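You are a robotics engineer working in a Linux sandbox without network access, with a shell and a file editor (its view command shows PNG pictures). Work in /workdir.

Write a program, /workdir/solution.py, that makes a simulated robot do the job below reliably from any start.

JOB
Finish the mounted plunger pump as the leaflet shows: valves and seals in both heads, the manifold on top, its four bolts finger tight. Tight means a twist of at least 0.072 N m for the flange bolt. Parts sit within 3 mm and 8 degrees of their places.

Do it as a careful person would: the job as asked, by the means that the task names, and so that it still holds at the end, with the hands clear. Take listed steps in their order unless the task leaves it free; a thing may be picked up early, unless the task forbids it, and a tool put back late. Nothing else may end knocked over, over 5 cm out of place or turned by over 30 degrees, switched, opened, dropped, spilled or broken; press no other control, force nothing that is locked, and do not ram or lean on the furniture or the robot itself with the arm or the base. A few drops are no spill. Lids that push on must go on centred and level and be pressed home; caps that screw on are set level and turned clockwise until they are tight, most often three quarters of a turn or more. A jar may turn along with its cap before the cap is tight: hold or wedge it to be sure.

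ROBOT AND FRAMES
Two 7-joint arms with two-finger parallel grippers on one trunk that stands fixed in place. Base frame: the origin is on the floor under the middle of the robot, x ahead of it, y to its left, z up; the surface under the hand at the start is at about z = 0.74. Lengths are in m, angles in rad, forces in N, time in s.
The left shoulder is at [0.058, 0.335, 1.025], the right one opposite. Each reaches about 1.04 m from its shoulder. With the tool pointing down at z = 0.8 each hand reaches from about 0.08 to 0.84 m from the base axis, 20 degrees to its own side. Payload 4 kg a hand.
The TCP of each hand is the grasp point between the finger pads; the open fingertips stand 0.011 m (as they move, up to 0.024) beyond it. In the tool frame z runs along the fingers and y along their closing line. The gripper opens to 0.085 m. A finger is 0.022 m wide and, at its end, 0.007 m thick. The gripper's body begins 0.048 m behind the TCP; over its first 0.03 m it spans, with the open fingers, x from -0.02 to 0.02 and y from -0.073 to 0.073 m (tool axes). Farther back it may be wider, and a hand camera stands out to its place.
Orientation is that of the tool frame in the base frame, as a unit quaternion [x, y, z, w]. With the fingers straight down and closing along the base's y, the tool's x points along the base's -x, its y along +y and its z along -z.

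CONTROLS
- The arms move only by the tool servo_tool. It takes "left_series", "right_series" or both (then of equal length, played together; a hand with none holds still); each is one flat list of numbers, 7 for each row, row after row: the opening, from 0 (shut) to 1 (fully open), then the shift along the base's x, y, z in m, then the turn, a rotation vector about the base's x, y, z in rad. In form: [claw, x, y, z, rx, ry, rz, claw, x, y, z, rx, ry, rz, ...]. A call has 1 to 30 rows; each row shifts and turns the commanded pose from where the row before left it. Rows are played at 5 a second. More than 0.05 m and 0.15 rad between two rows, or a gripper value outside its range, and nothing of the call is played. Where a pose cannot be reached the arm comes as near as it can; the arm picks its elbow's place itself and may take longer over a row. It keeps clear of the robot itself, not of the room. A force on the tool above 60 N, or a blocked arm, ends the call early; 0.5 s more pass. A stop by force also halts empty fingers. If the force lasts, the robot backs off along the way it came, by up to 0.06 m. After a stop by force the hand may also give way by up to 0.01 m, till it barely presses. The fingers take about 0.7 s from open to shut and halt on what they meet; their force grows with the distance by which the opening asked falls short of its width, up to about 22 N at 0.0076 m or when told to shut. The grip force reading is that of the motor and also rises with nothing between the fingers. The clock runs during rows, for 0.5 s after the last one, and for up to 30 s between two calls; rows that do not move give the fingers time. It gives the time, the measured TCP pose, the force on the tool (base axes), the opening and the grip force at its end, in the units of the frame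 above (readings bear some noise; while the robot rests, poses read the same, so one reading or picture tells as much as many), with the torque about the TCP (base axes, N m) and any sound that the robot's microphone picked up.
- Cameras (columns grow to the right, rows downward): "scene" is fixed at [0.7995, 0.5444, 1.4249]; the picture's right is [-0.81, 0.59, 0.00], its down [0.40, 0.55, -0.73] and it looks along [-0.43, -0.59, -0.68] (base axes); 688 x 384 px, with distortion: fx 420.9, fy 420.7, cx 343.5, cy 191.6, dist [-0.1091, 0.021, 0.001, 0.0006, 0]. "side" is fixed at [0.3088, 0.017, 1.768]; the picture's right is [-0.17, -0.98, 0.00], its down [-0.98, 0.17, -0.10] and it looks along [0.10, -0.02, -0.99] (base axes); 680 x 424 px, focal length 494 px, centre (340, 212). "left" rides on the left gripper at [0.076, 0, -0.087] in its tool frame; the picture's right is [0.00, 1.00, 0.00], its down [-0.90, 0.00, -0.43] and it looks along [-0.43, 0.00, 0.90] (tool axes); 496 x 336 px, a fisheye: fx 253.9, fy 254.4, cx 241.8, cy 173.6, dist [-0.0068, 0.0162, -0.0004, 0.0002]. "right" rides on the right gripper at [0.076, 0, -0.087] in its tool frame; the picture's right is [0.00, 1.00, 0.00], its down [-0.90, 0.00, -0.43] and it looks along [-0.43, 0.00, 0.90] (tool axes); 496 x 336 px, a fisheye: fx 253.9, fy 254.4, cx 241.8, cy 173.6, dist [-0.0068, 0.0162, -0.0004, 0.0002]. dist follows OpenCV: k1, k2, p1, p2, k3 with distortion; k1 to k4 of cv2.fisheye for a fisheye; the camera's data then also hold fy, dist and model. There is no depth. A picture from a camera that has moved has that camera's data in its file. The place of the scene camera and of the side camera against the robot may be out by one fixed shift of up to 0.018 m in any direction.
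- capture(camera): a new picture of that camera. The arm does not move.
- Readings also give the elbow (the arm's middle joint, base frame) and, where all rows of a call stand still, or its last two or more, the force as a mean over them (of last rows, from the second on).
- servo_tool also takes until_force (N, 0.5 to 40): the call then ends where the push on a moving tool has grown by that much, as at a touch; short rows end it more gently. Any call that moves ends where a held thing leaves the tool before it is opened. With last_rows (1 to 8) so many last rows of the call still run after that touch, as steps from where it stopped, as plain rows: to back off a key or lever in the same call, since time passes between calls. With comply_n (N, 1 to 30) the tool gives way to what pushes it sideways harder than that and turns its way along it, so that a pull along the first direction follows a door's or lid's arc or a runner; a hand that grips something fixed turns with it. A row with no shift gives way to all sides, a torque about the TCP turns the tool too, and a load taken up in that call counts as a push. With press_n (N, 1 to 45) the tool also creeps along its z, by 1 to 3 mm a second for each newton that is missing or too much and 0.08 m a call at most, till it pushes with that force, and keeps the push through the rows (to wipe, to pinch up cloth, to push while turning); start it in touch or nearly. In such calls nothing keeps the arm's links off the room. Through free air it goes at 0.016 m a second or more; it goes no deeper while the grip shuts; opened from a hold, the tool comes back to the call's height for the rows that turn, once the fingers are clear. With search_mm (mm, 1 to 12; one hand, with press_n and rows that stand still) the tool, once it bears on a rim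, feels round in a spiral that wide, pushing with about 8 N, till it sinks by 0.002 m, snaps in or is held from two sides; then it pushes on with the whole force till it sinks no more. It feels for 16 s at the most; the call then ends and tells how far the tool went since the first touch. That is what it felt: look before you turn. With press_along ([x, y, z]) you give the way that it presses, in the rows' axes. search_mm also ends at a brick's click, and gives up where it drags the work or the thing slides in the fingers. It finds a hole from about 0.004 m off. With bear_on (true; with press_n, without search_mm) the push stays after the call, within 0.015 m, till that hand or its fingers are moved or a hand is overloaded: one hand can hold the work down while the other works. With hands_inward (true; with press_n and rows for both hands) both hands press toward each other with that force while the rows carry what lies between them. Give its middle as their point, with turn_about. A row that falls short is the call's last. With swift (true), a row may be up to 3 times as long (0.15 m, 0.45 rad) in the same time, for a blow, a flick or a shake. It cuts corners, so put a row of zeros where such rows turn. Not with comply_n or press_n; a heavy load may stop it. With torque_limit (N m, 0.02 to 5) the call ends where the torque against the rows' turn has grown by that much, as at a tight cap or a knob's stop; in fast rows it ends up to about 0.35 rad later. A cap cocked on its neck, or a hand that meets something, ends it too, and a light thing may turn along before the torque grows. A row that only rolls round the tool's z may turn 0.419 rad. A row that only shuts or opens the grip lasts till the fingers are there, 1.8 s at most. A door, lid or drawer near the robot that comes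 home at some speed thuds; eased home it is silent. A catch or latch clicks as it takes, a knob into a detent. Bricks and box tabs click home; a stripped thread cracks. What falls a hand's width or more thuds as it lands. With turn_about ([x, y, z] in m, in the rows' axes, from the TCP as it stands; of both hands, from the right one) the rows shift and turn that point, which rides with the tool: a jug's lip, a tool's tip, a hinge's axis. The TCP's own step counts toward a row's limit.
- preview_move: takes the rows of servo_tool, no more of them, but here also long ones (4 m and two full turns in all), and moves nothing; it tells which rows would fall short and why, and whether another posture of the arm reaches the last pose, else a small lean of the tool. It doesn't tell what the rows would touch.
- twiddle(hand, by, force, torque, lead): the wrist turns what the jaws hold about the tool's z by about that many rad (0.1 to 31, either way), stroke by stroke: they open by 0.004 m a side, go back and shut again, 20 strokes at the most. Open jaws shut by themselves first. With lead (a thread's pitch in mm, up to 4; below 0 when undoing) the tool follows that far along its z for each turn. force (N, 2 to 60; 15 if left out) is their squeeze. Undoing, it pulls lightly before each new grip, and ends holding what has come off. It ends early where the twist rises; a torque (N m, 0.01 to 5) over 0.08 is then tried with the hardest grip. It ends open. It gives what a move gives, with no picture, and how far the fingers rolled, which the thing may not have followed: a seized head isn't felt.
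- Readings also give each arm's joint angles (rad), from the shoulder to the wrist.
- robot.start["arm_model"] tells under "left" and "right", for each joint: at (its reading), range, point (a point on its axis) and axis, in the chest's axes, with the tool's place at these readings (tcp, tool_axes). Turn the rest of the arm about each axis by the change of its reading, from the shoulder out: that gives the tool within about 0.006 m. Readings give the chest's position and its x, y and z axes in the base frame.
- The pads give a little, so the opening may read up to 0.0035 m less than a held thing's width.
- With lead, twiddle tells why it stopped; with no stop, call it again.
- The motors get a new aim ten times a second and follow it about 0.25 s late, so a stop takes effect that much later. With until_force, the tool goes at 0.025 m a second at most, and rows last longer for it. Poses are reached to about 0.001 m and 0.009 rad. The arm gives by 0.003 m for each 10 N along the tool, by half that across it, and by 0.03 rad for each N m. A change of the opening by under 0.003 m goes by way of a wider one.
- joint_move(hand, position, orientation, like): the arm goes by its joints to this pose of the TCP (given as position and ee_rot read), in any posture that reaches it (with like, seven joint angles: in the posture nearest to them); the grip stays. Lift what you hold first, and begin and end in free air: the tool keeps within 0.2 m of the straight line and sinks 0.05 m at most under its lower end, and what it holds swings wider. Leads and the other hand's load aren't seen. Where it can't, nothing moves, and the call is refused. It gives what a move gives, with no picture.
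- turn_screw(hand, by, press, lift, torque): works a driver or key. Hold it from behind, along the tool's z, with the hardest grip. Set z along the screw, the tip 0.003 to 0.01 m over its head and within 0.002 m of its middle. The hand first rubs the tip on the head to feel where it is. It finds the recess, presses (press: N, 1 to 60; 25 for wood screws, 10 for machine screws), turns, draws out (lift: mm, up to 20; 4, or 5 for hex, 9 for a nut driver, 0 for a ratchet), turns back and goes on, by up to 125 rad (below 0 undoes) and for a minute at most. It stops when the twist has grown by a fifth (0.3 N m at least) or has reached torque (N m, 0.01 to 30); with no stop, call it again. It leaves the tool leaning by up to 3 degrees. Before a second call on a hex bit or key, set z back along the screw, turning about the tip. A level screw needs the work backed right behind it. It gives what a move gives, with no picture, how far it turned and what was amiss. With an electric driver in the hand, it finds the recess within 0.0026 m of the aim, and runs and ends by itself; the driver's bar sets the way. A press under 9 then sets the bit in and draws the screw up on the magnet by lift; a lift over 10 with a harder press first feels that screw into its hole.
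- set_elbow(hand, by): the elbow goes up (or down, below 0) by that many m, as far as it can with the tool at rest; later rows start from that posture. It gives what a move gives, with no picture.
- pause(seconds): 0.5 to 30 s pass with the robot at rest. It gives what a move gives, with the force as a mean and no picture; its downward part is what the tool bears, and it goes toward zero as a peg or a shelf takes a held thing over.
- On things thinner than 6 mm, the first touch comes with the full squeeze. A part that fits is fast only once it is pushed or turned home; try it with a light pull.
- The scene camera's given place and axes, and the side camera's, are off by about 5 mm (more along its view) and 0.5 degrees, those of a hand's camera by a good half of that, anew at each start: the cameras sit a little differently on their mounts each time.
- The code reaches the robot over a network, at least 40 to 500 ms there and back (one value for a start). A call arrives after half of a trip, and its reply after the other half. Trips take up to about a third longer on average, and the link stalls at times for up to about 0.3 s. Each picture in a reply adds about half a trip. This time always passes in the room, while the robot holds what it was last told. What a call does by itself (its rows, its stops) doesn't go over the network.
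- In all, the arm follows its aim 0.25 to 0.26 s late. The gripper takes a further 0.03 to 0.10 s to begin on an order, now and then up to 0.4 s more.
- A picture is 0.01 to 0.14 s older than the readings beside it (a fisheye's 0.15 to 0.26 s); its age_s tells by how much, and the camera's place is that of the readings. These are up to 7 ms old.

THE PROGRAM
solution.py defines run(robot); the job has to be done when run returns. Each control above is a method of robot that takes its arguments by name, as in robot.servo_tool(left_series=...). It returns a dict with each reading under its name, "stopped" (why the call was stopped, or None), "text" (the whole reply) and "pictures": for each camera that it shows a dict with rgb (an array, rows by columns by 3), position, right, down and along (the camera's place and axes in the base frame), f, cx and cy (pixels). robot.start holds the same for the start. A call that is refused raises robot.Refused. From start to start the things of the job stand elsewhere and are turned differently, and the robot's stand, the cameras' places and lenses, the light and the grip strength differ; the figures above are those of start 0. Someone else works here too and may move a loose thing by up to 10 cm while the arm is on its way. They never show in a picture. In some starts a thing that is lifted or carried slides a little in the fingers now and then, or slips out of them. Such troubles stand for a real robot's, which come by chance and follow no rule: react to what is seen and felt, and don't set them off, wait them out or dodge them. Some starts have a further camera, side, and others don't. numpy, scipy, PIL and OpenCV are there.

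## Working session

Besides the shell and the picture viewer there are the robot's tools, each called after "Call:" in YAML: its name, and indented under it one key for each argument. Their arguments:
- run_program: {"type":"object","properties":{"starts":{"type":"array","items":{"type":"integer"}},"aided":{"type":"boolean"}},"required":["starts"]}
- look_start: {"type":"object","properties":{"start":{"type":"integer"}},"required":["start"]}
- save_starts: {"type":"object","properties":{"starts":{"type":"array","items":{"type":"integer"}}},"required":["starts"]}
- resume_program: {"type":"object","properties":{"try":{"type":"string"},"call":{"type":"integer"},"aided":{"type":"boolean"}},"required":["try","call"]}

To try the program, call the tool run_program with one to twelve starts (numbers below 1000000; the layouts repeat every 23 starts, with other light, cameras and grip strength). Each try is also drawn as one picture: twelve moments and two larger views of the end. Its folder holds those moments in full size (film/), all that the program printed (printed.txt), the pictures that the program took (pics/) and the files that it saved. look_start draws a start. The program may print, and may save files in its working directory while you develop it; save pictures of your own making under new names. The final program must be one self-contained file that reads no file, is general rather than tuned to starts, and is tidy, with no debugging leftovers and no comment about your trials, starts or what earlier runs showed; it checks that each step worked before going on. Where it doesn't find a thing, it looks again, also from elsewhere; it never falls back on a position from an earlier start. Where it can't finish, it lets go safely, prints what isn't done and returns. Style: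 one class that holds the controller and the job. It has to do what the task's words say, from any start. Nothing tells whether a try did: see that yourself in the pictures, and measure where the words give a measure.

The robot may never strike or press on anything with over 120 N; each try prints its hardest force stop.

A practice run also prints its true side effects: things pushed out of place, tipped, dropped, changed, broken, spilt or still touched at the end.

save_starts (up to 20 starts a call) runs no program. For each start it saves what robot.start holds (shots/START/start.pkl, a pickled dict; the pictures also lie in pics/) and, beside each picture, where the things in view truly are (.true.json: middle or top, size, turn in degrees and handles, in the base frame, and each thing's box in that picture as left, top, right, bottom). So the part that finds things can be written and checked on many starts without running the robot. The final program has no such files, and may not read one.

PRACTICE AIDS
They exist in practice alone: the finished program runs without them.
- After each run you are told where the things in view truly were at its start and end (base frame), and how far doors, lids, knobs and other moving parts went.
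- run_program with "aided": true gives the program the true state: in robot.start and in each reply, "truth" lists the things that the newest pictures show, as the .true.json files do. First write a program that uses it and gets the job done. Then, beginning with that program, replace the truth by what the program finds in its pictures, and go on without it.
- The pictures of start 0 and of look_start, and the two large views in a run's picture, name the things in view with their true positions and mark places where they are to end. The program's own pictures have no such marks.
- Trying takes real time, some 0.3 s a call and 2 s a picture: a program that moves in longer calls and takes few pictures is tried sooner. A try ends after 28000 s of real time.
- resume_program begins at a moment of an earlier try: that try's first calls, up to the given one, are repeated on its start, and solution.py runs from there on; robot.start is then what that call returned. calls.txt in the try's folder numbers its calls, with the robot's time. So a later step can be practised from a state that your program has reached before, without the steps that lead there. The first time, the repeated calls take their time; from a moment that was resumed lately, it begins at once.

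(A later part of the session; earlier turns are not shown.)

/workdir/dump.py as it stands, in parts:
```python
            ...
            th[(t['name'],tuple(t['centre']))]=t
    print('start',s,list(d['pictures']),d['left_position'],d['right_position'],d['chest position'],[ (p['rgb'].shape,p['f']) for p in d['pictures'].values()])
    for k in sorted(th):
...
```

View /tmp/a.png

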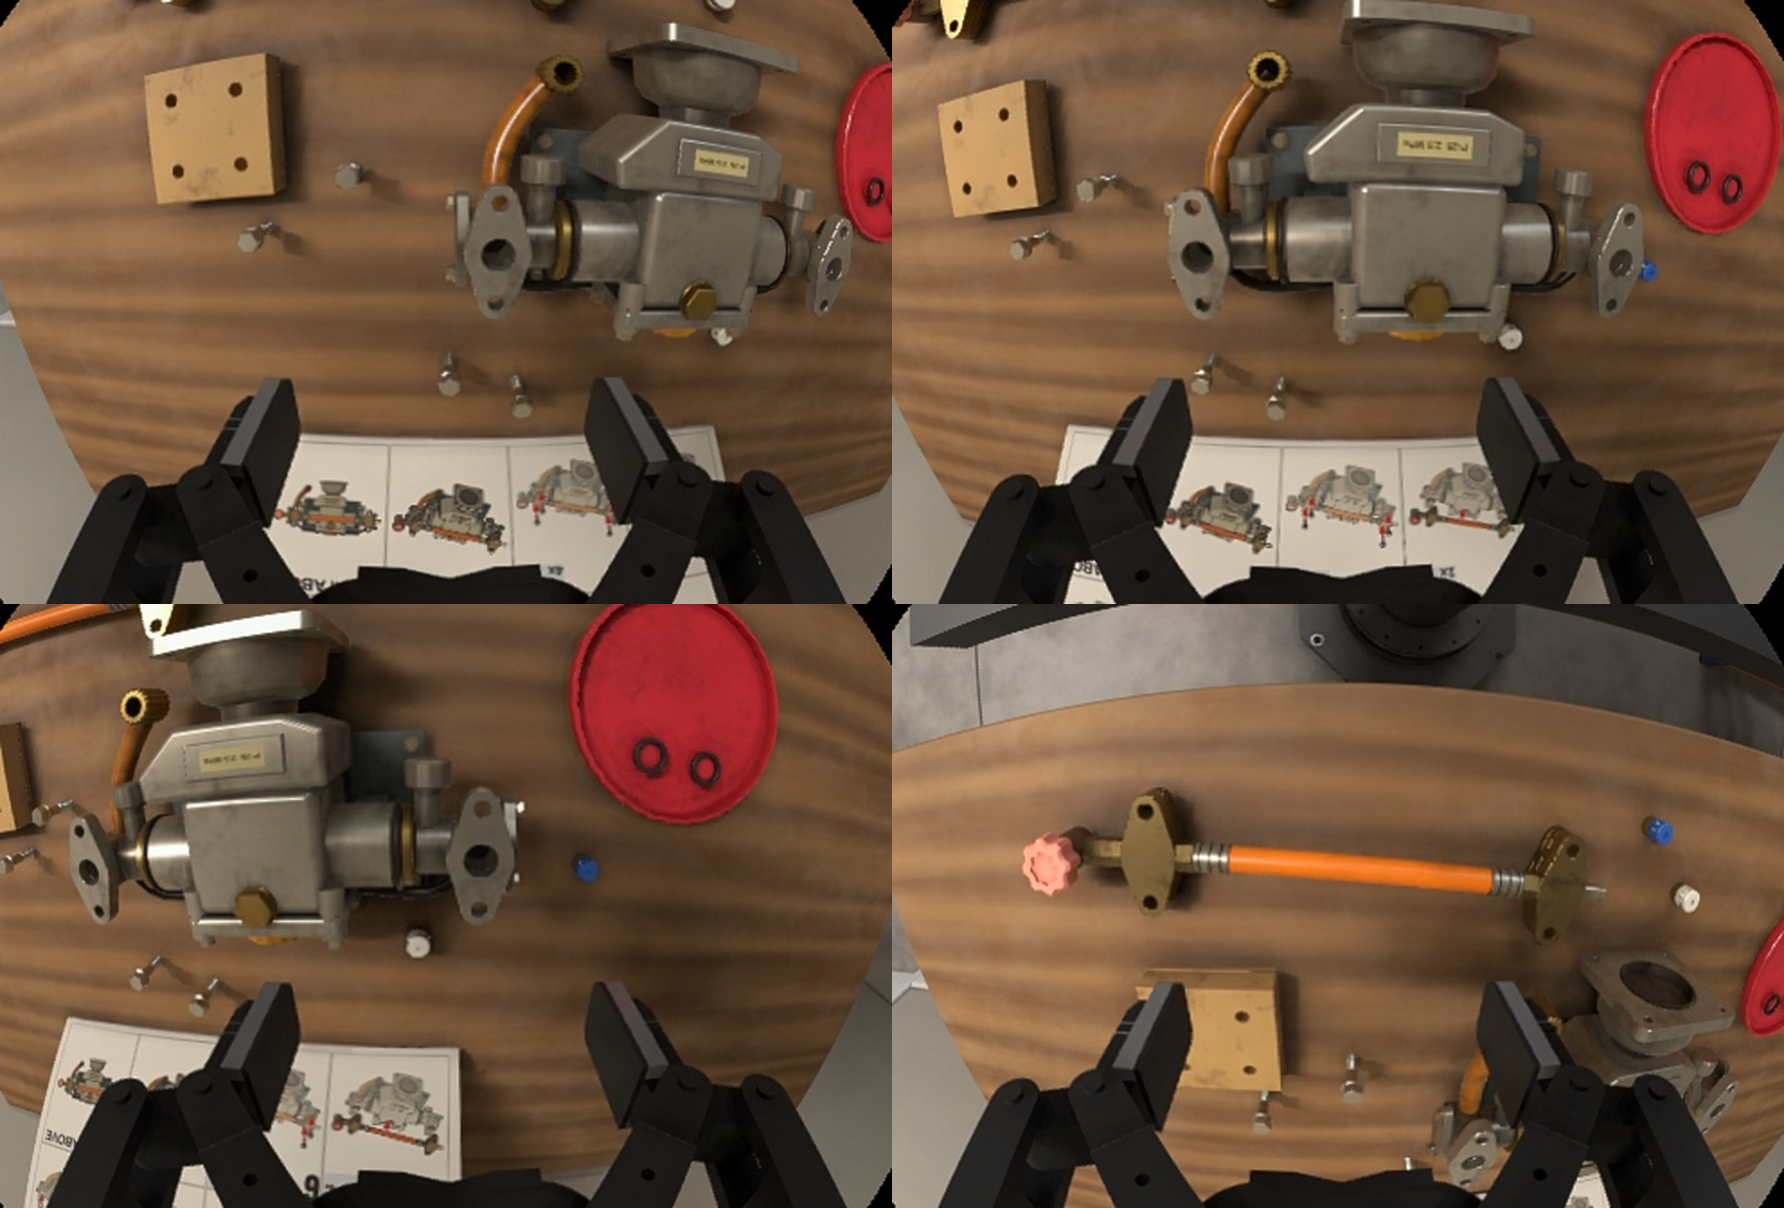

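View /workdir/runs/003_start0/film.png

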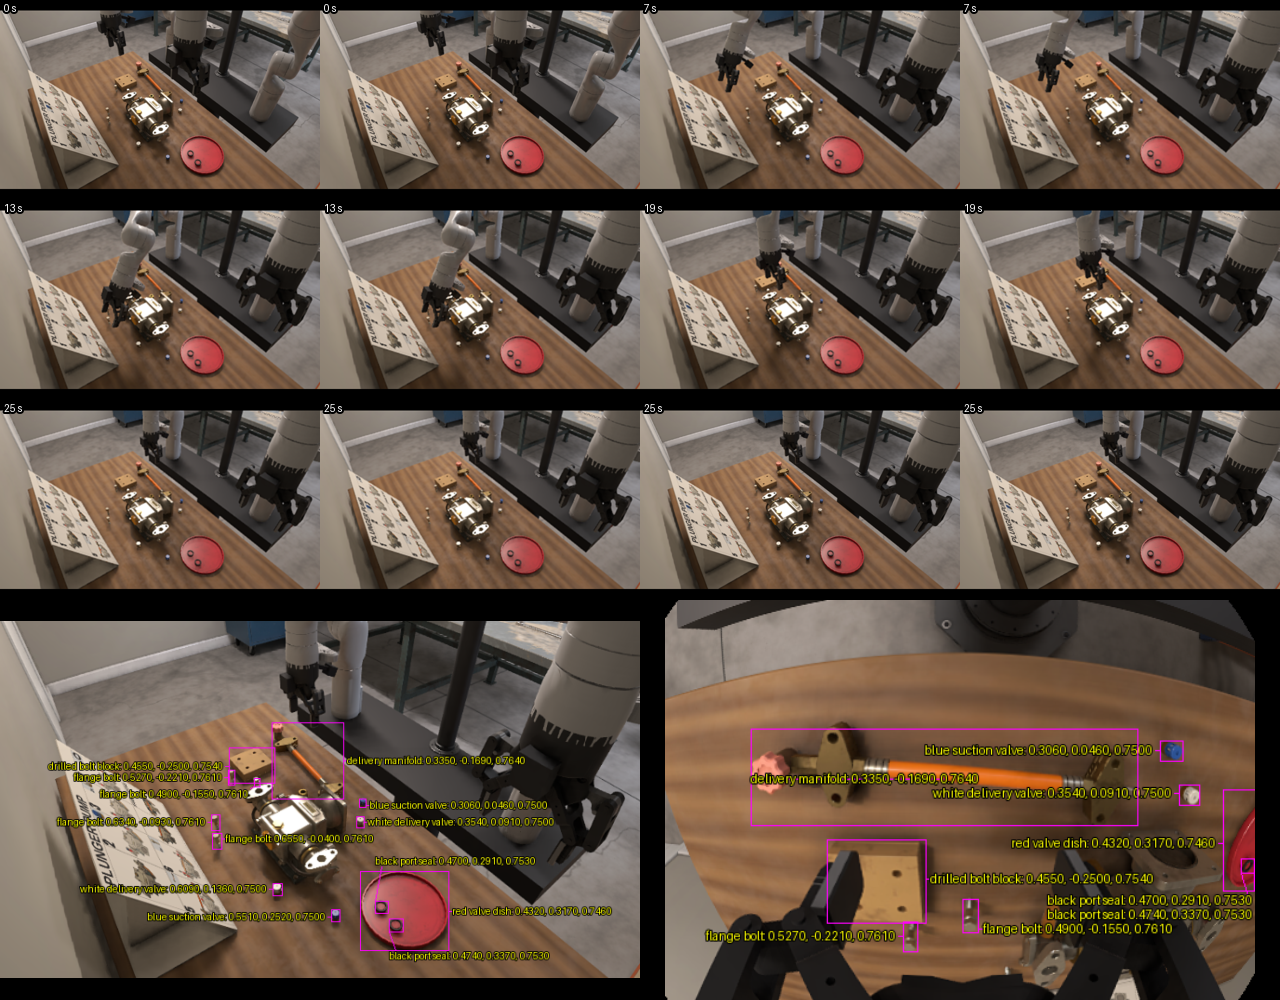

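```bash
cd /workdir; cat > dev.py <<'E'
import json,glob,numpy as np,cv2,os
from PIL import Image
from scipy.spatial.transform import Rotation as Rot
class V:
    def __init__(s,d,rgb=None):
        s.rgb=d['rgb'] if rgb is None else rgb
        s.p=np.array(d['position'],float)
        R=np.array([d['right'],d['down'],d['along']],float).T
        u,_,vt=np.linalg.svd(R); s.R=u@vt
        s.f=np.array([d['f'],d.get('fy',d['f'])]); s.c=np.array([d['cx'],d['cy']])
        s.k=np.array(d.get('dist',[0]*5),float); s.model=d.get('model','pin')
    def proj(s,P):
        q=(np.asarray(P,float)-s.p)@s.R
        if s.model=='fisheye':
            r=np.hypot(q[...,0],q[...,1])+1e-12; t=np.arctan2(r,q[...,2]); t2=t*t;k=s.k
            td=t*(1+t2*(k[0]+t2*(k[1]+t2*(k[2]+t2*k[3]))))
            return q[...,:2]*(td/r)[...,None]*s.f+s.c
        x=q[...,0]/q[...,2];y=q[...,1]/q[...,2];r2=x*x+y*y;k=s.k
        g=1+r2*(k[0]+r2*(k[1]+r2*k[4]))
        return np.stack([x*g+2*k[2]*x*y+k[3]*(r2+2*x*x),y*g+k[2]*(r2+2*y*y)+2*k[3]*x*y],-1)*s.f+s.c
    def ray(s,uv):
        m=(np.asarray(uv,float)-s.c)/s.f
        td=np.linalg.norm(m,axis=-1)+1e-12;t=td.copy();k=s.k
        for _ in range(8):
            t2=t*t;t=td/(1+t2*(k[0]+t2*(k[1]+t2*(k[2]+t2*k[3]))))
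        q=np.concatenate([m*(np.sin(t)/td)[...,None],np.cos(t)[...,None]],-1)
        return q@s.R.T
    def hit(s,uv,z):
        d=s.ray(uv); return s.p+d*((z-s.p[2])/d[...,2])[...,None]
    def ortho(s,c,half,res,z=None,yaw=0,interp=cv2.INTER_CUBIC):
        # picture: rows along +x, columns along +y
        half=np.broadcast_to(half,2)
        a=np.arange(-half[0],half[0]+1e-9,res);b=np.arange(-half[1],half[1]+1e-9,res)
        A,B=np.meshgrid(a,b,indexing='ij');cs,sn=np.cos(yaw),np.sin(yaw)
        P=np.stack([c[0]+cs*A-sn*B,c[1]+sn*A+cs*B,np.full_like(A,c[2] if z is None else z)],-1)
        uv=s.proj(P).astype(np.float32)
        return cv2.remap(s.rgb,uv[...,0],uv[...,1],interp)
def load(f):
    f=f.replace('.png','').replace('.json','')
    v=V(json.load(open(f+'.json')),np.array(Image.open(f+'.png').convert('RGB')));v.name=f;return v
def tri(vs,uvs):
    A=np.zeros((3,3));b=np.zeros(3)
    for v,uv in zip(vs,uvs):
        d=v.ray(uv);M=np.eye(3)-np.outer(d,d);A+=M;b+=M@v.p
    P=np.linalg.solve(A,b);return P,[np.round(v.proj(P)-uv,1) for v,uv in zip(vs,uvs)]
def show(ims,cols,sc=1,out='/tmp/a.png',labels=None):
    ims=[cv2.resize(np.ascontiguousarray(i if i.ndim==3 else np.dstack([i]*3)).astype(np.uint8),None,fx=sc,fy=sc,interpolation=cv2.INTER_CUBIC if sc>1 else cv2.INTER_AREA) for i in ims]
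    w=max(i.shape[1] for i in ims)+2;h=max(i.shape[0] for i in ims)+2
    m=np.zeros((h*((len(ims)+cols-1)//cols),w*min(cols,len(ims)),3),np.uint8)
    for k,i in enumerate(ims):
        if labels: cv2.putText(i,str(labels[k]),(3,13),0,0.45,(0,255,255),1)
        m[h*(k//cols):h*(k//cols)+i.shape[0],w*(k%cols):w*(k%cols)+i.shape[1]]=i
    Image.fromarray(m).save(out)
E
python3 - <<'E'
from dev import *
d='runs/003_start0/pics/'
a,b,c=[load(d+n+'_right') for n in('015','018','020')]
S=1.8
def T(*l): 
    vs=[(a,b,c)[i] for i,p in enumerate(l) if p]; off=[(0,0),(892,0),(0,604)]
    uv=[(np.array(p)-off[i]+.5)/S-.5 for i,p in enumerate(l) if p]
    P,e=tri(vs,uv);print(P.round(4),e)
T((497,255),(1197,256),(90,873))
T((835,266),(1622,262),(481,861))
T((500,203),(1193,206),(79,830))
T((495,305),(1203,303),(102,911))
T((700,299),(1428,298),(254,906))
T((565,72),(1268,69),(133,707))
T((720,162),(1434,146),(232,758))
E
```

```text
[ 0.5273 -0.0702  0.8136] [array([-0. ,  0.5]), array([0.1, 0.5]), array([-0.1, -0.9])]
[0.5254 0.172  0.8153] [array([-0. ,  1.5]), array([-0. , -0.5]), array([-0. , -1.5])]
[ 0.4994 -0.0698  0.8151] [array([0.3, 0.3]), array([-0.5, -0.1]), array([ 0.2, -0.1])]
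[ 0.5552 -0.0699  0.8125] [array([-0.2, -0.5]), array([0.3, 0.7]), array([-0.1, -0.2])]
[0.5477 0.0511 0.8218] [array([-0.1,  0.6]), array([0.1, 0.2]), array([-0.1, -0.9])]
[ 0.4308 -0.0328  0.7887] [array([0.2, 1. ]), array([-0.4, -0.2]), array([ 0. , -0.7])]
[0.469  0.0489 0.8208] [array([-0.1,  1. ]), array([ 0. , -0.8]), array([-0. , -0.4])]
```

```bash
cd /workdir; cat > base.py <<'E'
import numpy as np, pickle
from scipy.spatial.transform import Rotation as Rot
from PIL import Image
DOWN=Rot.from_quat([0,1,0,0])
def ori(yaw,tilt=0): return Rot.from_euler('z',yaw)*Rot.from_euler('y',-tilt)*DOWN
class B:
    def __init__(s,robot):
        s.r=robot;s.st=dict(robot.start);s.claw={h:min(1,s.st[h+'_grip_width']/0.085) for h in('left','right')};s.log=[]
    def pose(s,h): return np.array(s.st[h+'_position']),Rot.from_quat(s.st[h+'_ee_rot'])
    def call(s,name,**k):
        r=getattr(s.r,name)(**k); s.st.update({a:b for a,b in r.items() if a not in('pictures',)}); return r
    def step(s,h,d,rv=(0,0,0),n=None,claw=None,speed=0.04,hold=0,**k):
        if claw is not None: s.claw[h]=claw
        d=np.array(d,float);rv=np.array(rv,float)
        if n is None: n=int(max(1,np.ceil(max(np.linalg.norm(d)/speed,np.linalg.norm(rv)/0.14))))
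        rows=list(np.tile(np.r_[s.claw[h],d/n,rv/n],n))+[s.claw[h],0,0,0,0,0,0]*hold
        return s.call('servo_tool',**{h+'_series':[float(x) for x in rows]},**k)
    def err(s,h,p,R):
        p0,R0=s.pose(h); return np.array(p)-p0,(R*R0.inv()).as_rotvec()
    def go(s,h,p,R,fix=0,v=False,**k):
        for i in range(fix+1):
            d,rv=s.err(h,p,R); r=s.step(h,d,rv,**k)
            d,rv=s.err(h,p,R)
            if v or r['stopped']: print(h,i,'err mm',(d*1000).round(1),'mrad',(rv*1000).round(0),r['stopped'])
        return r
    def cap(s,c,name=''):
        r=s.call('capture',camera=c); p=r['pictures'][c]
        s.log.append(dict(name=name,cam=c,pic=p,st={a:b for a,b in s.st.items() if a not in('text','arm_model','pictures')})); return p
    def save(s): pickle.dump(s.log,open('log.pkl','wb'))
    def say(s,h,t=''):
        st=s.st;print(t,'t',st['time_s'],'p',st[h+'_position'],'F',st[h+'_wrist_force'],'T',st[h+'_wrist_torque'],'w',st[h+'_grip_width'],'g',st[h+'_grasp_force'],'stop',st['stopped'])
    def extra(s,r):
        print('   |',' / '.join(l for l in r['text'].split('\n') if not l.startswith(('left_','right_','chest','time_s','left joints','right joints'))))
    def truth(s,name=None):
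        t=s.st.get('truth'); return t
E
cat > t.py <<'E'
def run(robot):
    b=B(robot)
    print(robot.start['truth'])
    b.go('left',[0.45,0.45,1.05],DOWN,fix=2,v=True)
    H=np.array([0.527,-0.070,0.814]);H2=np.array([0.526,0.172,0.814])
    def look(h,T,yaw,tilt,dist,back,name,fix=1):
        R=ori(yaw,tilt); p=T-R.apply([back,0,dist])
        b.go(h,p,R,fix=fix,v=True); b.cap(h,name)
    for yaw in (0,-0.8,-1.57,-2.3):
        look('right',H,yaw,0,0.05,0.05,'H')
    look('right',H,-1.57,0,0.05,0.05,'H',0)
    look('right',H,0,0,0.12,0.05,'H',0)
    look('right',H,0,0,0.05,0.076,'H',0)
    look('right',H,0,0,0.05,0.0,'H',0)
    for c in (0.5,0.25,0.0):
        b.step('right',[0,0,0],claw=c,n=4); b.cap('right','claw');b.say('right')
    b.step('right',[0,0,0],claw=1,n=4)
    look('right',H,0.8,0,0.05,0.05,'H',0)
    look('right',np.array([0.49,-0.155,0.782]),0,0,0.08,0.05,'bolt',0)
    look('right',np.array([0.527,-0.221,0.782]),0,0,0.04,0.05,'bolt',0)
    look('right',np.array([0.527,-0.221,0.782]),0,0,0.04,-0.02,'bolt',0)
    b.go('right',[0.4,-0.27,0.9],DOWN)
    for y in(-0.27,-0.2,-0.13,-0.03):
        look('right',np.array([0.335,y,0.77]),0,0,0.1,0.05,'man',0)
    look('right',np.array([0.335,-0.27,0.77]),0,0,0.06,-0.05,'man',0)
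    b.go('right',[0.45,-0.4,1.0],DOWN)
    for yaw in (0,0.8,1.57,2.3):
        look('left',H2,yaw,0,0.05,0.05,'H2',0)
    look('left',H2,1.2,0,0.05,0.05,'H2',0)
    look('left',np.array([0.551,0.252,0.76]),0,0,0.09,0.05,'blue',0)
    look('left',np.array([0.472,0.314,0.756]),0,0,0.05,0.06,'seal',0)
    look('left',np.array([0.472,0.314,0.756]),0,0,0.04,-0.02,'seal',0)
    look('left',np.array([0.354,0.091,0.76]),0,0,0.11,0.06,'white',0)
    look('left',np.array([0.33,0.07,0.76]),0,0,0.05,0.0,'white',0)
    b.save()
E
cat base.py t.py > solution.py
```

```text
(no output)
```

Call:
run_program:
  starts: [0]
  aided: true

```text
start 0: the program ran to its end; ended at 79 s after 70 calls; force stops 0; side effects: none; picture: runs/004_start0/film.png
truly, at the start (base frame, m): blue suction valve middle [0.551, 0.252, 0.75], turned 137.0 degrees; white delivery valve middle [0.609, 0.136, 0.75], turned -57.0 degrees; black port seal middle [0.47, 0.291, 0.753], turned -95.0 degrees; blue suction valve middle [0.306, 0.046, 0.75], turned -126.0 degrees; white delivery valve middle [0.354, 0.091, 0.75], turned 103.0 degrees; black port seal middle [0.474, 0.337, 0.753], turned -95.0 degrees; delivery manifold middle [0.335, -0.169, 0.764], turned -95.0 degrees; flange bolt middle [0.527, -0.221, 0.761], turned 31.0 degrees; flange bolt middle [0.634, -0.093, 0.761], turned 6.0 degrees; flange bolt middle [0.655, -0.04, 0.761], turned 166.0 degrees; flange bolt middle [0.49, -0.155, 0.761], turned -121.0 degrees; drilled bolt block middle [0.455, -0.25, 0.754], turned -90.0 degrees; red valve dish middle [0.432, 0.317, 0.746], turned -95.0 degrees; pump leaflet middle [0.81, -0.043, 0.873], turned -91.0 degrees
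truly, at the end (base frame, m): blue suction valve middle [0.551, 0.252, 0.75], turned 137.0 degrees; white delivery valve middle [0.609, 0.136, 0.75], turned -57.0 degrees; black port seal middle [0.47, 0.291, 0.753], turned -95.0 degrees; blue suction valve middle [0.306, 0.046, 0.75], turned -126.0 degrees; white delivery valve middle [0.354, 0.091, 0.75], turned 103.0 degrees; black port seal middle [0.474, 0.337, 0.753], turned -95.0 degrees; delivery manifold middle [0.335, -0.169, 0.764], turned -95.0 degrees; flange bolt middle [0.527, -0.221, 0.761], turned 31.0 degrees; flange bolt middle [0.634, -0.093, 0.761], turned 6.0 degrees; flange bolt middle [0.655, -0.04, 0.761], turned 166.0 degrees; flange bolt middle [0.49, -0.155, 0.761], turned -121.0 degrees; red valve dish middle [0.432, 0.317, 0.746], turned -95.0 degrees; drilled bolt block middle [0.455, -0.25, 0.754], turned -90.0 degrees
, 'yaw': -90.0, 'tilt': 0, 'foot_top_z': [0.74, 0.768]}, {'name': 'red valve dish', 'centre': [0.432, 0.317, 0.746], 'size': [0.168, 0.168, 0.013], 'yaw': -95.0, 'tilt': 0, 'foot_top_z': [0.74, 0.753]}, {'name': 'pump leaflet', 'centre': [0.81, -0.043, 0.873], 'size': [0.42, 0.193, 0.265], 'yaw': -91.0, 'tilt': 0, 'foot_top_z': [0.74, 1.005]}]
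left 0 err mm [ 0.6  0.8 -1.7] mrad [2. 2. 0.] None
left 1 err mm [-0.6  0.1  0.7] mrad [ 0.  0. -2.] None
left 2 err mm [-0.5  0.1  0.5] mrad [0. 0. 0.] None
right 0 err mm [-0.1 -0.7 -0.3] mrad [-2. -2. -2.] None
right 1 err mm [ 0.1  1.  -0.2] mrad [-4.  0. -2.] None
right 0 err mm [ 0.1 -0.6  0.1] mrad [4. 0. 6.] None
right 1 err mm [0.5 0.1 0.2] mrad [ 6. -0.  4.] None
right 0 err mm [-0.4  0.2 -0.5] mrad [-3. -0. -5.] None
right 1 err mm [-0.5 -0.1  0.9] mrad [-3. -0.  1.] None
right 0 err mm [-0.  -0.1 -0.4] mrad [ 0.  0. -2.] None
right 1 err mm [-0.   0.4 -0.6] mrad [ 0.  0. -5.] None
right 0 err mm [ 0.  -1.3  0.5] mrad [1. 4. 4.] None
right 0 err mm [-0.5 -0.1 -0.5] mrad [ 2. -2.  2.] None
right 0 err mm [ 0.2  0.3 -0.3] mrad [ 4. -2.  4.] None
right 0 err mm [ 0.7 -0.2 -1.3] mrad [-4.  6. -4.] None
 t 27.6 p [0.5267, -0.0696, 0.8649] F [0.1, 1.2, 0.1] T [0.02, 0.02, 0.01] w 0.0425 g 0.1 stop None
 t 29.9 p [0.5267, -0.0696, 0.8649] F [0.9, -0.5, 0.2] T [-0.04, -0.02, -0.01] w 0.0216 g 0.1 stop None
 t 32.1 p [0.5267, -0.0696, 0.8649] F [-0.2, -0.4, 0.9] T [0.01, 0.0, 0.0] w 0.0 g 15.5 stop None
right 0 err mm [-0.3  0.2  1.6] mrad [-2. -1. -1.] None
right 0 err mm [0.1 0.5 0.8] mrad [-2.  2.  4.] None
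right 0 err mm [-1.3 -0.4  1. ] mrad [ 4. -8. -2.] None
right 0 err mm [ 1.2  0.8 -1.8] mrad [0. 6. 0.] None
right 0 err mm [-0.6 -0.6 -1.5] mrad [-2. -8.  0.] None
right 0 err mm [ 0.3 -0.5  0.8] mrad [-2.  2.  2.] None
right 0 err mm [-0.1  0.5 -1. ] mrad [ 4. -2.  2.] None
right 0 err mm [ 0.6 -0.1  1. ] mrad [-4.  0. -8.] None
right 0 err mm [-0.7  0.9  0.5] mrad [-4.  0.  2.] None
left 0 err mm [-1.  -0.2  1.7] mrad [-4. -4. -2.] None
left 0 err mm [ 0.4 -0.1 -1.7] mrad [-3.  1.  1.] None
left 0 err mm [0.2 0.6 0.5] mrad [0. 0. 5.] None
left 0 err mm [-0.5 -0.3 -0.2] mrad [ 3.  1. -6.] None
left 0 err mm [-0.2  0.1 -0.2] mrad [2. 1. 5.] None
left 0 err mm [ 0.1 -0.1  0.1] mrad [6. 2. 2.] None
left 0 err mm [0.6 0.1 0. ] mrad [ 4.  4. -2.] None
left 0 err mm [-0.4  0.3 -0.5] mrad [-10.   0.  -4.] None
left 0 err mm [1.3 1.5 0.3] mrad [-4. -6. -4.] None
left 0 err mm [-0.1 -1.9 -1.2] mrad [4. 4. 6.] None
```

```bash
cd /workdir; cat >> dev.py <<'E'
import pickle
def loadlog(run):
    L=pickle.load(open(glob.glob(f'runs/{run}*/log.pkl')[0],'rb'));out=[]
    for e in L:
        v=V(e['pic']);v.name=e['name'];v.cam=e['cam'];v.st=e['st'];v.d=e['pic'];out.append(v)
    return out
E
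python3 - <<'E'
from dev import *
L=loadlog('004')
print([(i,v.name) for i,v in enumerate(L)])
show([L[i].rgb for i in(0,2,6,7,9,10,13,14,19)],3,1.25,labels=[0,2,6,7,9,10,13,14,19])
E
```

```text
[(0, 'H'), (1, 'H'), (2, 'H'), (3, 'H'), (4, 'H'), (5, 'H'), (6, 'H'), (7, 'H'), (8, 'claw'), (9, 'claw'), (10, 'claw'), (11, 'H'), (12, 'bolt'), (13, 'bolt'), (14, 'bolt'), (15, 'man'), (16, 'man'), (17, 'man'), (18, 'man'), (19, 'man'), (20, 'H2'), (21, 'H2'), (22, 'H2'), (23, 'H2'), (24, 'H2'), (25, 'blue'), (26, 'seal'), (27, 'seal'), (28, 'white'), (29, 'white')]
```

View /tmp/a.png

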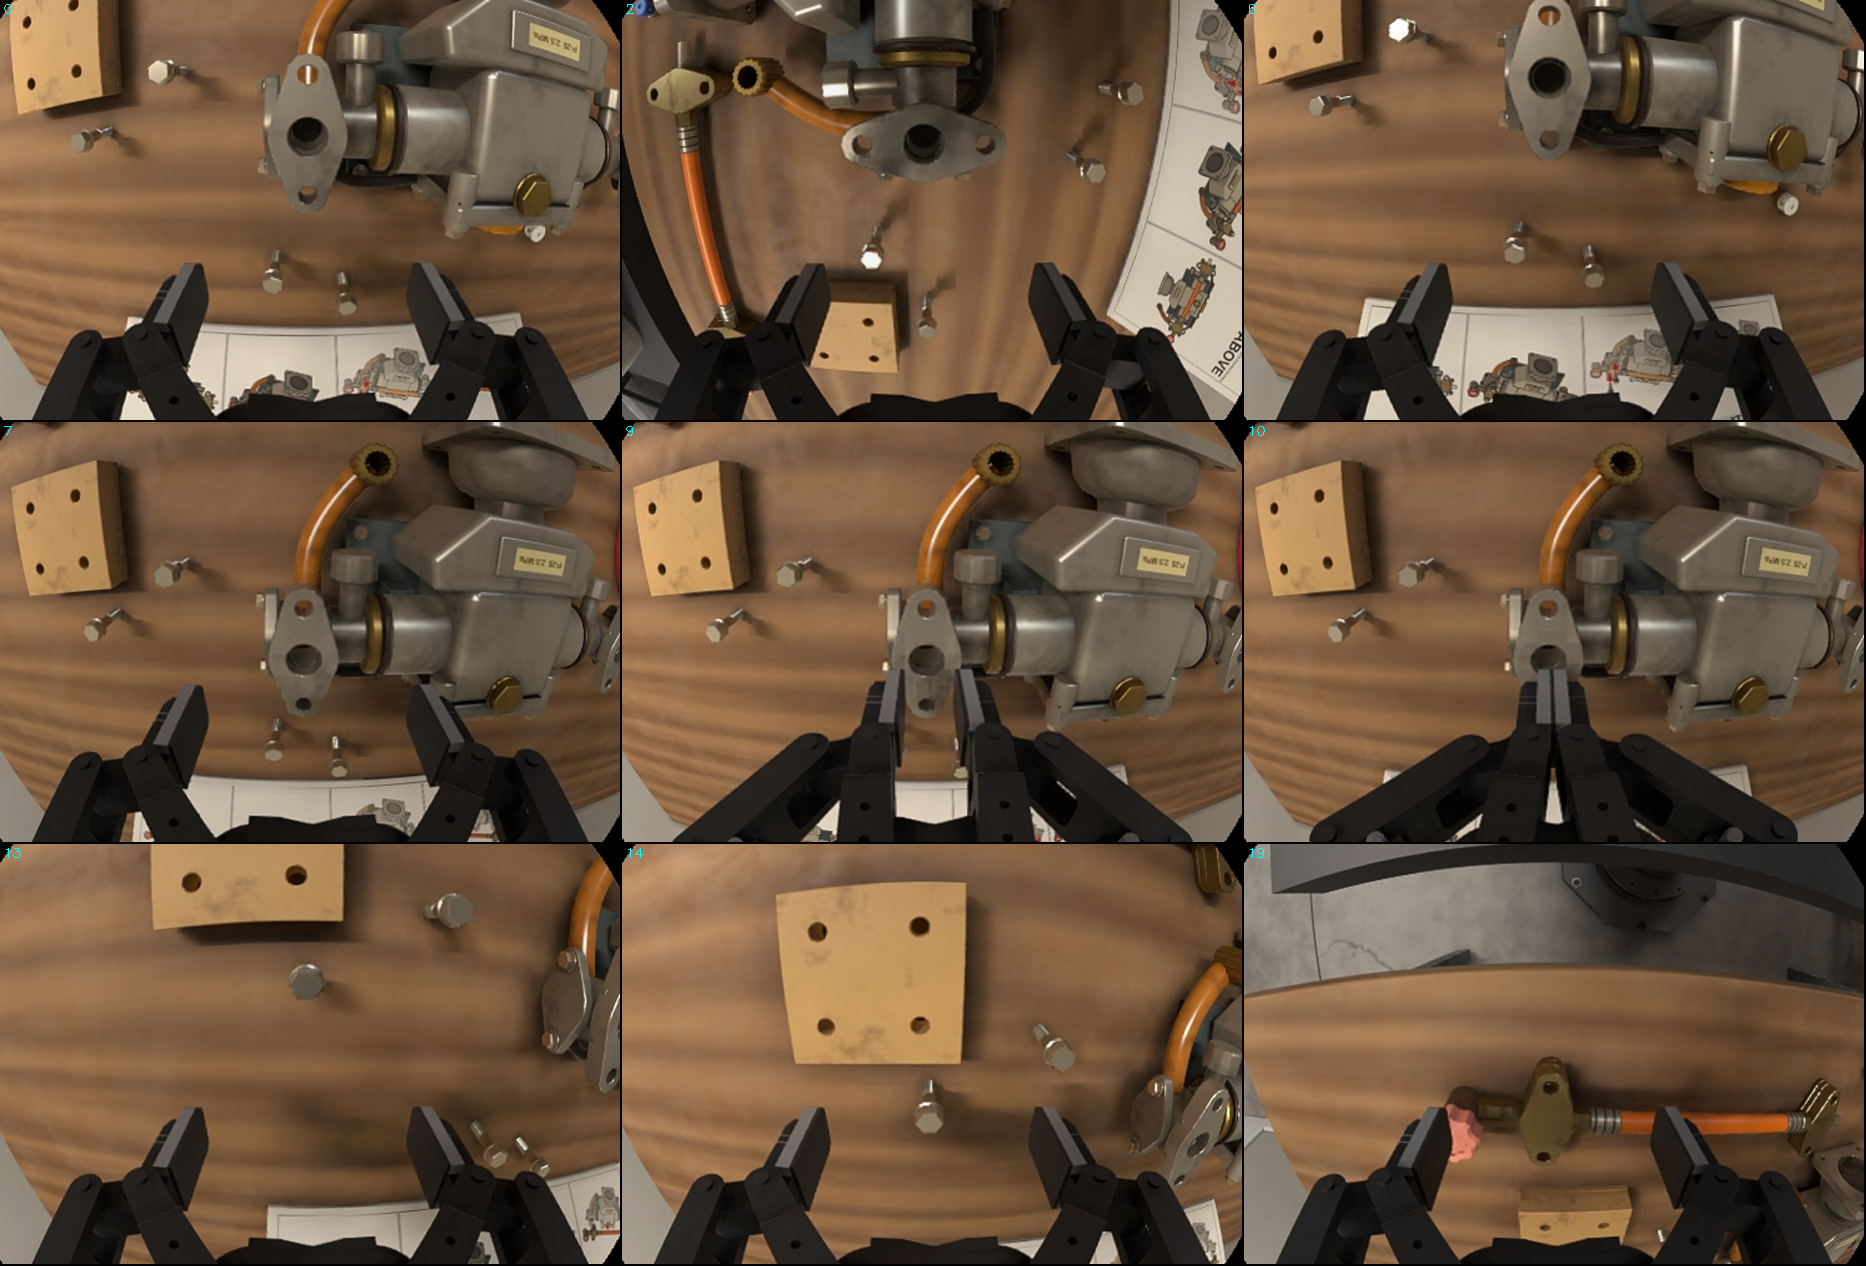

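```bash
cd /workdir; python3 - <<'E'
from dev import *
L=loadlog('004')
ims=[]
for i in (0,1,2,3,5,6,20,21,22,23):
    c=[0.527,-0.070,0.814] if i<20 else [0.526,0.172,0.814]
    o=L[i].ortho(c,(0.045,0.03),0.0002).copy()
    cv2.line(o,(150,0),(150,450),(0,255,0),1)
    for r in(85,225,365): cv2.line(o,(0,r),(300,r),(0,255,0),1)
    ims.append(o)
def crop(v,P,h=40):
    u=v.proj(P).astype(int);im=cv2.copyMakeBorder(v.rgb,h,h,h,h,0);return cv2.resize(im[u[1]:u[1]+2*h,u[0]:u[0]+2*h],(300,300),interpolation=cv2.INTER_CUBIC)
ims+= [crop(L[25],[0.551,0.252,0.75],25),crop(L[26],[0.47,0.291,0.753]),crop(L[27],[0.47,0.291,0.753]),crop(L[29],[0.354,0.091,0.75],25),crop(L[29],[0.306,0.046,0.75],25)]
show(ims,5,1)
E
```

```text
(no output)
```

View /tmp/a.png

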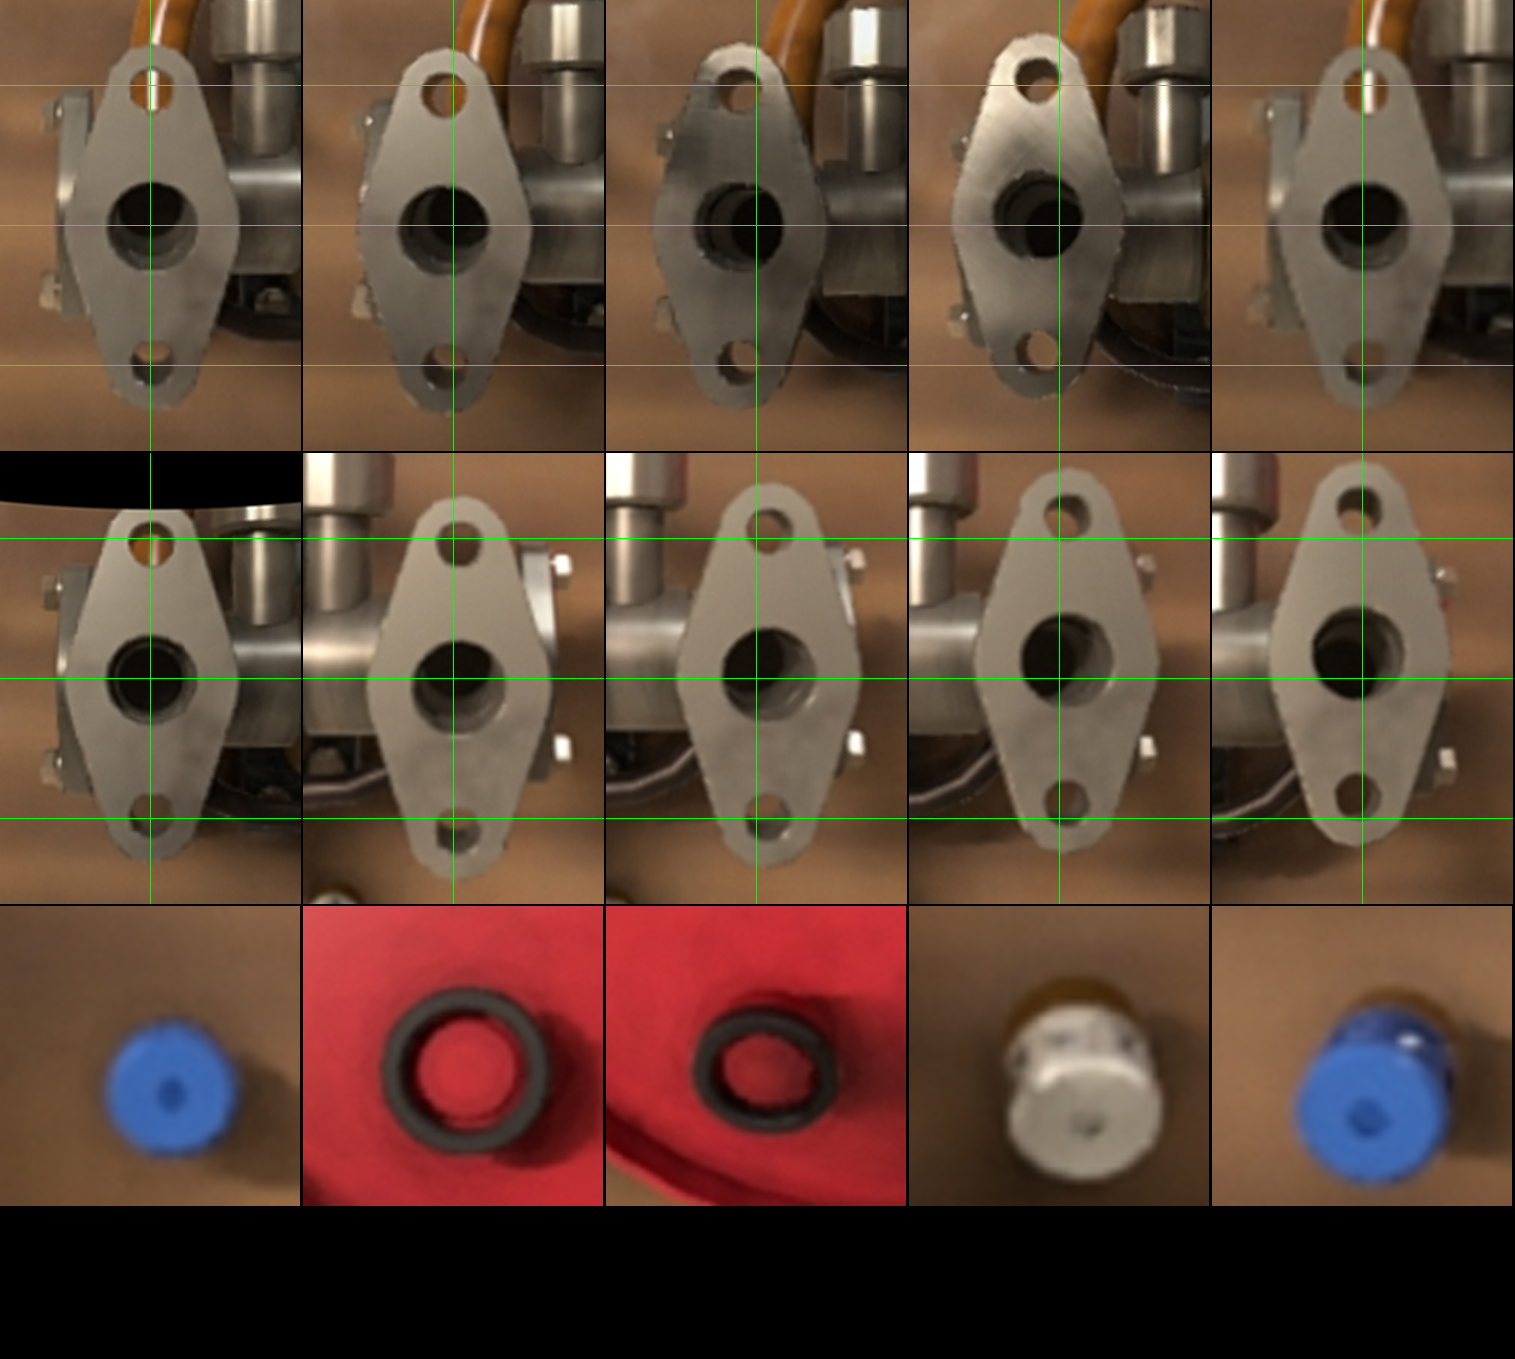

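```bash
cd /workdir; cat > cal.py <<'E'
from dev import *
from scipy.optimize import least_squares
from scipy.ndimage import map_coordinates, gaussian_filter
def circle(r,n,c=(0,0),a0=0,a1=2*np.pi):
    a=a0+(np.arange(n)+.5)/n*(a1-a0);N=np.c_[np.cos(a),np.sin(a)];return np.c_[np.array(c)+r*N,N]
def flange(rb=.0092,rh=.0045,d=.027,R=.0178,re=.0095):
    al=np.arccos((R-re)/d)
    parts=[circle(rb,40),circle(rh,20,(d,0)),circle(rh,20,(-d,0)),circle(re,14,(d,0),-al,al),circle(re,14,(-d,0),np.pi-al,np.pi+al),circle(R,8,(0,0),al,np.pi-al),circle(R,8,(0,0),-np.pi+al,-al)]
    for sx in(1,-1):
        for sy in(1,-1):
            n=np.array([sx*np.cos(al),sy*np.sin(al)]);a=R*n;b=np.array([sx*d,0])+re*n
            t=(np.arange(14)+.5)[:,None]/14
            parts.append(np.c_[a+t*(b-a),np.tile(n,(14,1))])
    ids=np.concatenate([[i]*len(p) for i,p in enumerate(parts)])
    return np.vstack(parts),ids
def place(M,q):
    c,s=np.cos(q[3]),np.sin(q[3]);R=np.array([[c,s],[-s,c]])
    return np.c_[M[:,:2]@R+q[:2],np.full(len(M),q[2])],np.c_[M[:,2:]@R,np.zeros(len(M))]
def corr(v,c):
    import copy;w=copy.copy(v);w.p=v.p+v.R@c[:3];w.R=v.R@Rot.from_rotvec(c[3:]).as_matrix();return w
def edges(v,P,N,rng):
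    uv=v.proj(P);T=np.c_[-N[:,1],N[:,0],N[:,2]]
    t=v.proj(P+1e-4*T)-uv;t/=np.linalg.norm(t,axis=1)[:,None];n=np.c_[t[:,1],-t[:,0]]
    n*=np.sign(((v.proj(P+1e-4*N)-uv)*n).sum(1))[:,None]
    s=np.arange(-rng-1,rng+1.01,.25)
    if not hasattr(v,'sm'): v.sm=gaussian_filter(np.sqrt(v.rgb.astype(np.float32)+4)*16,(.7,.7,0))
    q=uv[:,None]+s[None,:,None]*n[:,None]
    I=np.stack([map_coordinates(v.sm[...,c],[q[...,1],q[...,0]],order=1) for c in range(3)],-1)
    g=np.linalg.norm(I[:,4:]-I[:,:-4],axis=-1);s=s[2:-2]
    pk=(g[:,1:-1]>=g[:,2:])&(g[:,1:-1]>g[:,:-2])
    sc=np.where(pk,np.sqrt(g[:,1:-1])*np.exp(-.5*(s[1:-1]/rng)**2),0)
    k=sc.argmax(1)+1;i=np.arange(len(P));a,b,c=g[i,k-1],g[i,k],g[i,k+1]
    off=s[k]+.25*np.clip(.5*(a-c)/(a-2*b+c-1e-9),-1,1)
    ok=(sc.max(1)>0)&(uv[:,0]>5)&(uv[:,0]<490)&(uv[:,1]>5)&(uv[:,1]<330)
    w=ok*b/(b+8)
    return uv+off[:,None]*n,n,w
def bundle(vs,q0,shape0,freeshape=True,freez=True):
    x=np.r_[q0,np.zeros(6),shape0]
    for rng in(8,8,5,3,2,1.5,1.5):
        M,ids=flange(*x[10:]);P,N=place(M,x[:4])
        for v in vs:
            if not hasattr(v,'sm'): v.sm=gaussian_filter(np.sqrt(v.rgb.astype(np.float32)+4)*16,(.7,.7,0))
        E=[edges(corr(v,x[4:10]),P,N,rng) for v in vs]
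        def res(x,prior=True):
            P,N=place(flange(*x[10:])[0],x[:4])
            r=[((corr(v,x[4:10]).proj(P)-e)*n).sum(1)*w for v,(e,n,w) in zip(vs,E)]
            if not prior: return r
            return np.concatenate(r+[x[4:7]/.003*.3,x[7:10]/.005*.3,(x[10:]-shape0)/(.003 if freeshape and rng<3 else 1e-6),[(x[2]-q0[2])/(.01 if freez else 1e-6)]])
        x=least_squares(res,x,loss='cauchy',f_scale=rng/5,x_scale=1e-3).x
    r=res(x,False)
    print('q',x[:4].round(5),'cal mm',(x[4:7]*1e3).round(2),'mrad',(x[7:10]*1e3).round(1),'shape',(x[10:]*1e3).round(2))
    print('  med res',[np.median(abs(a)).round(2) for a in r])
    return x,E
if __name__=='__main__':
    L=loadlog('004');sh=np.array([.0092,.0045,.027,.0178,.0095])
    x,E=bundle([L[i] for i in(0,1,2,3,4,5,6,7,11)],[0.527,-0.070,0.814,0],sh)
    x2,E=bundle([L[i] for i in(20,21,22,23,24)],[0.526,0.172,0.814,0],sh)
    x,E=bundle([L[i] for i in(0,2,5,7)],[0.527,-0.070,0.814,0],sh)
    x,E=bundle([L[i] for i in(1,3,6,11)],[0.527,-0.070,0.814,0],sh)
    np.save('/tmp/cal.npy',np.array([x,x2]))
E
python3 cal.py
```

```text
q [ 0.52531 -0.07152  0.834    0.00239] cal mm [ -1.07   6.59 -18.83] mrad [-0.6 -4.5 -5.1] shape [ 8.84  4.37 27.21 17.51  9.21]
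  med res [np.float64(0.2), np.float64(0.17), np.float64(0.22), np.float64(0.22), np.float64(0.25), np.float64(0.18), np.float64(0.18), np.float64(0.15), np.float64(0.21)]
q [ 0.52479  0.17054  0.80452 -0.00462] cal mm [-2.8  -4.53 -1.69] mrad [ 0.2  1.3 -0.7] shape [ 9.78  4.81 30.44 19.8  10.42]
  med res [np.float64(0.2), np.float64(0.2), np.float64(0.21), np.float64(0.25), np.float64(0.22)]
q [ 0.52538 -0.07157  0.81397  0.00378] cal mm [-1.45 -1.71 -0.18] mrad [ 1.2 -2.5 -5. ] shape [ 8.77  4.25 27.13 17.47  9.2 ]
  med res [np.float64(0.19), np.float64(0.21), np.float64(0.18), np.float64(0.15)]
q [ 0.5253  -0.07148  0.81424 -0.0022 ] cal mm [-1.14 -2.44 -0.27] mrad [-2.2 -4.7 -0.6] shape [ 8.81  4.37 27.04 17.37  9.16]
  med res [np.float64(0.18), np.float64(0.21), np.float64(0.15), np.float64(0.21)]
```

```bash
cd /workdir; cat >> base.py <<'E'
    def down(s,h,p,R,steps=(0.012,0.007,0.003,0.0),v=True,**k):
        for dz in steps:
            r=s.go(h,np.array(p)+[0,0,dz],R,v=v,**k)
        return r
    def show(s,*names):
        for t in s.st.get('truth',[]):
            if any(n in t['name'] for n in names): print('     truth',t['name'],t['centre'],'yaw',t['yaw'],'tilt',t['tilt'],t['foot_top_z'])
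E
cat > t.py <<'E'
def run(robot):
    b=B(robot)
    HR=np.array([0.5253,-0.0715,0.814]);HL=np.array([0.5248,0.1705,0.814])
    b.go('right',[0.45,-0.4,1.0],DOWN)
    h='left'
    b.go(h,[0.62,0.30,0.80],DOWN,claw=0)
    b.go(h,[0.62,0.30,0.775],DOWN)
    r=b.step(h,[0,0,-0.02],n=20,until_force=2);b.say(h,'table shut');b.extra(r)
    b.step(h,[0,0,0.01],claw=0.2);b.step(h,[0,0,0],n=3)
    r=b.step(h,[0,0,-0.02],n=20,until_force=2);b.say(h,'table .2')
    b.step(h,[0,0,0.01],claw=0.45);b.step(h,[0,0,0],n=3)
    r=b.step(h,[0,0,-0.02],n=20,until_force=2);b.say(h,'table .45')
    b.step(h,[0,0,0.12],claw=0)
    b.go(h,HL+[0.015,0,0.06],ori(0));b.go(h,HL+[0.015,0,0.032],ori(0))
    r=b.step(h,[0,0,-0.02],n=20,until_force=2);b.say(h,'flange shut')
    b.step(h,[0,0,0.06],claw=0.45)
    for name,P,zt in(('blue',[0.551,0.252],0.760),('white',[0.354,0.091],0.759),('seal',[0.470,0.291],0.756)):
        R=ori(0) if name!='blue' else ori(1.2)
        b.go(h,P+[0.89],R,claw=0.45)
        b.go(h,P+[0.81],R); b.cap(h,name+' before')
        b.down(h,P+[zt+0.0235-(0.008 if name!='seal' else 0.0045)],R)
        b.step(h,[0,0,0],claw=0);b.say(h,'grip');b.cap(h,name+' grip');b.show(name)
        b.step(h,[0,0,0.11]);b.say(h,'lift');b.cap(h,name+' lift');b.show(name)
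        R=ori(0)
        b.go(h,HL+[0,0,0.08],R)
        b.down(h,HL+[0,0,0.0235+0.014],R);b.cap(h,name+' over');b.show(name)
        r=b.step(h,[0,0,-0.016],n=16,until_force=2);b.say(h,'in');b.extra(r)
        b.cap(h,name+' in');b.show(name)
        r=b.step(h,[0,0,0],claw=b.st[h+'_grip_width']/0.085+0.1,hold=2);b.say(h,'open');b.extra(r)
        b.step(h,[0,0,0.03]);b.go(h,HL+[0.06,0,0.06],R);b.cap(h,name+' after');b.show(name)
    b.save()
E
cat base.py t.py > solution.py
```

```text
(no output)
```

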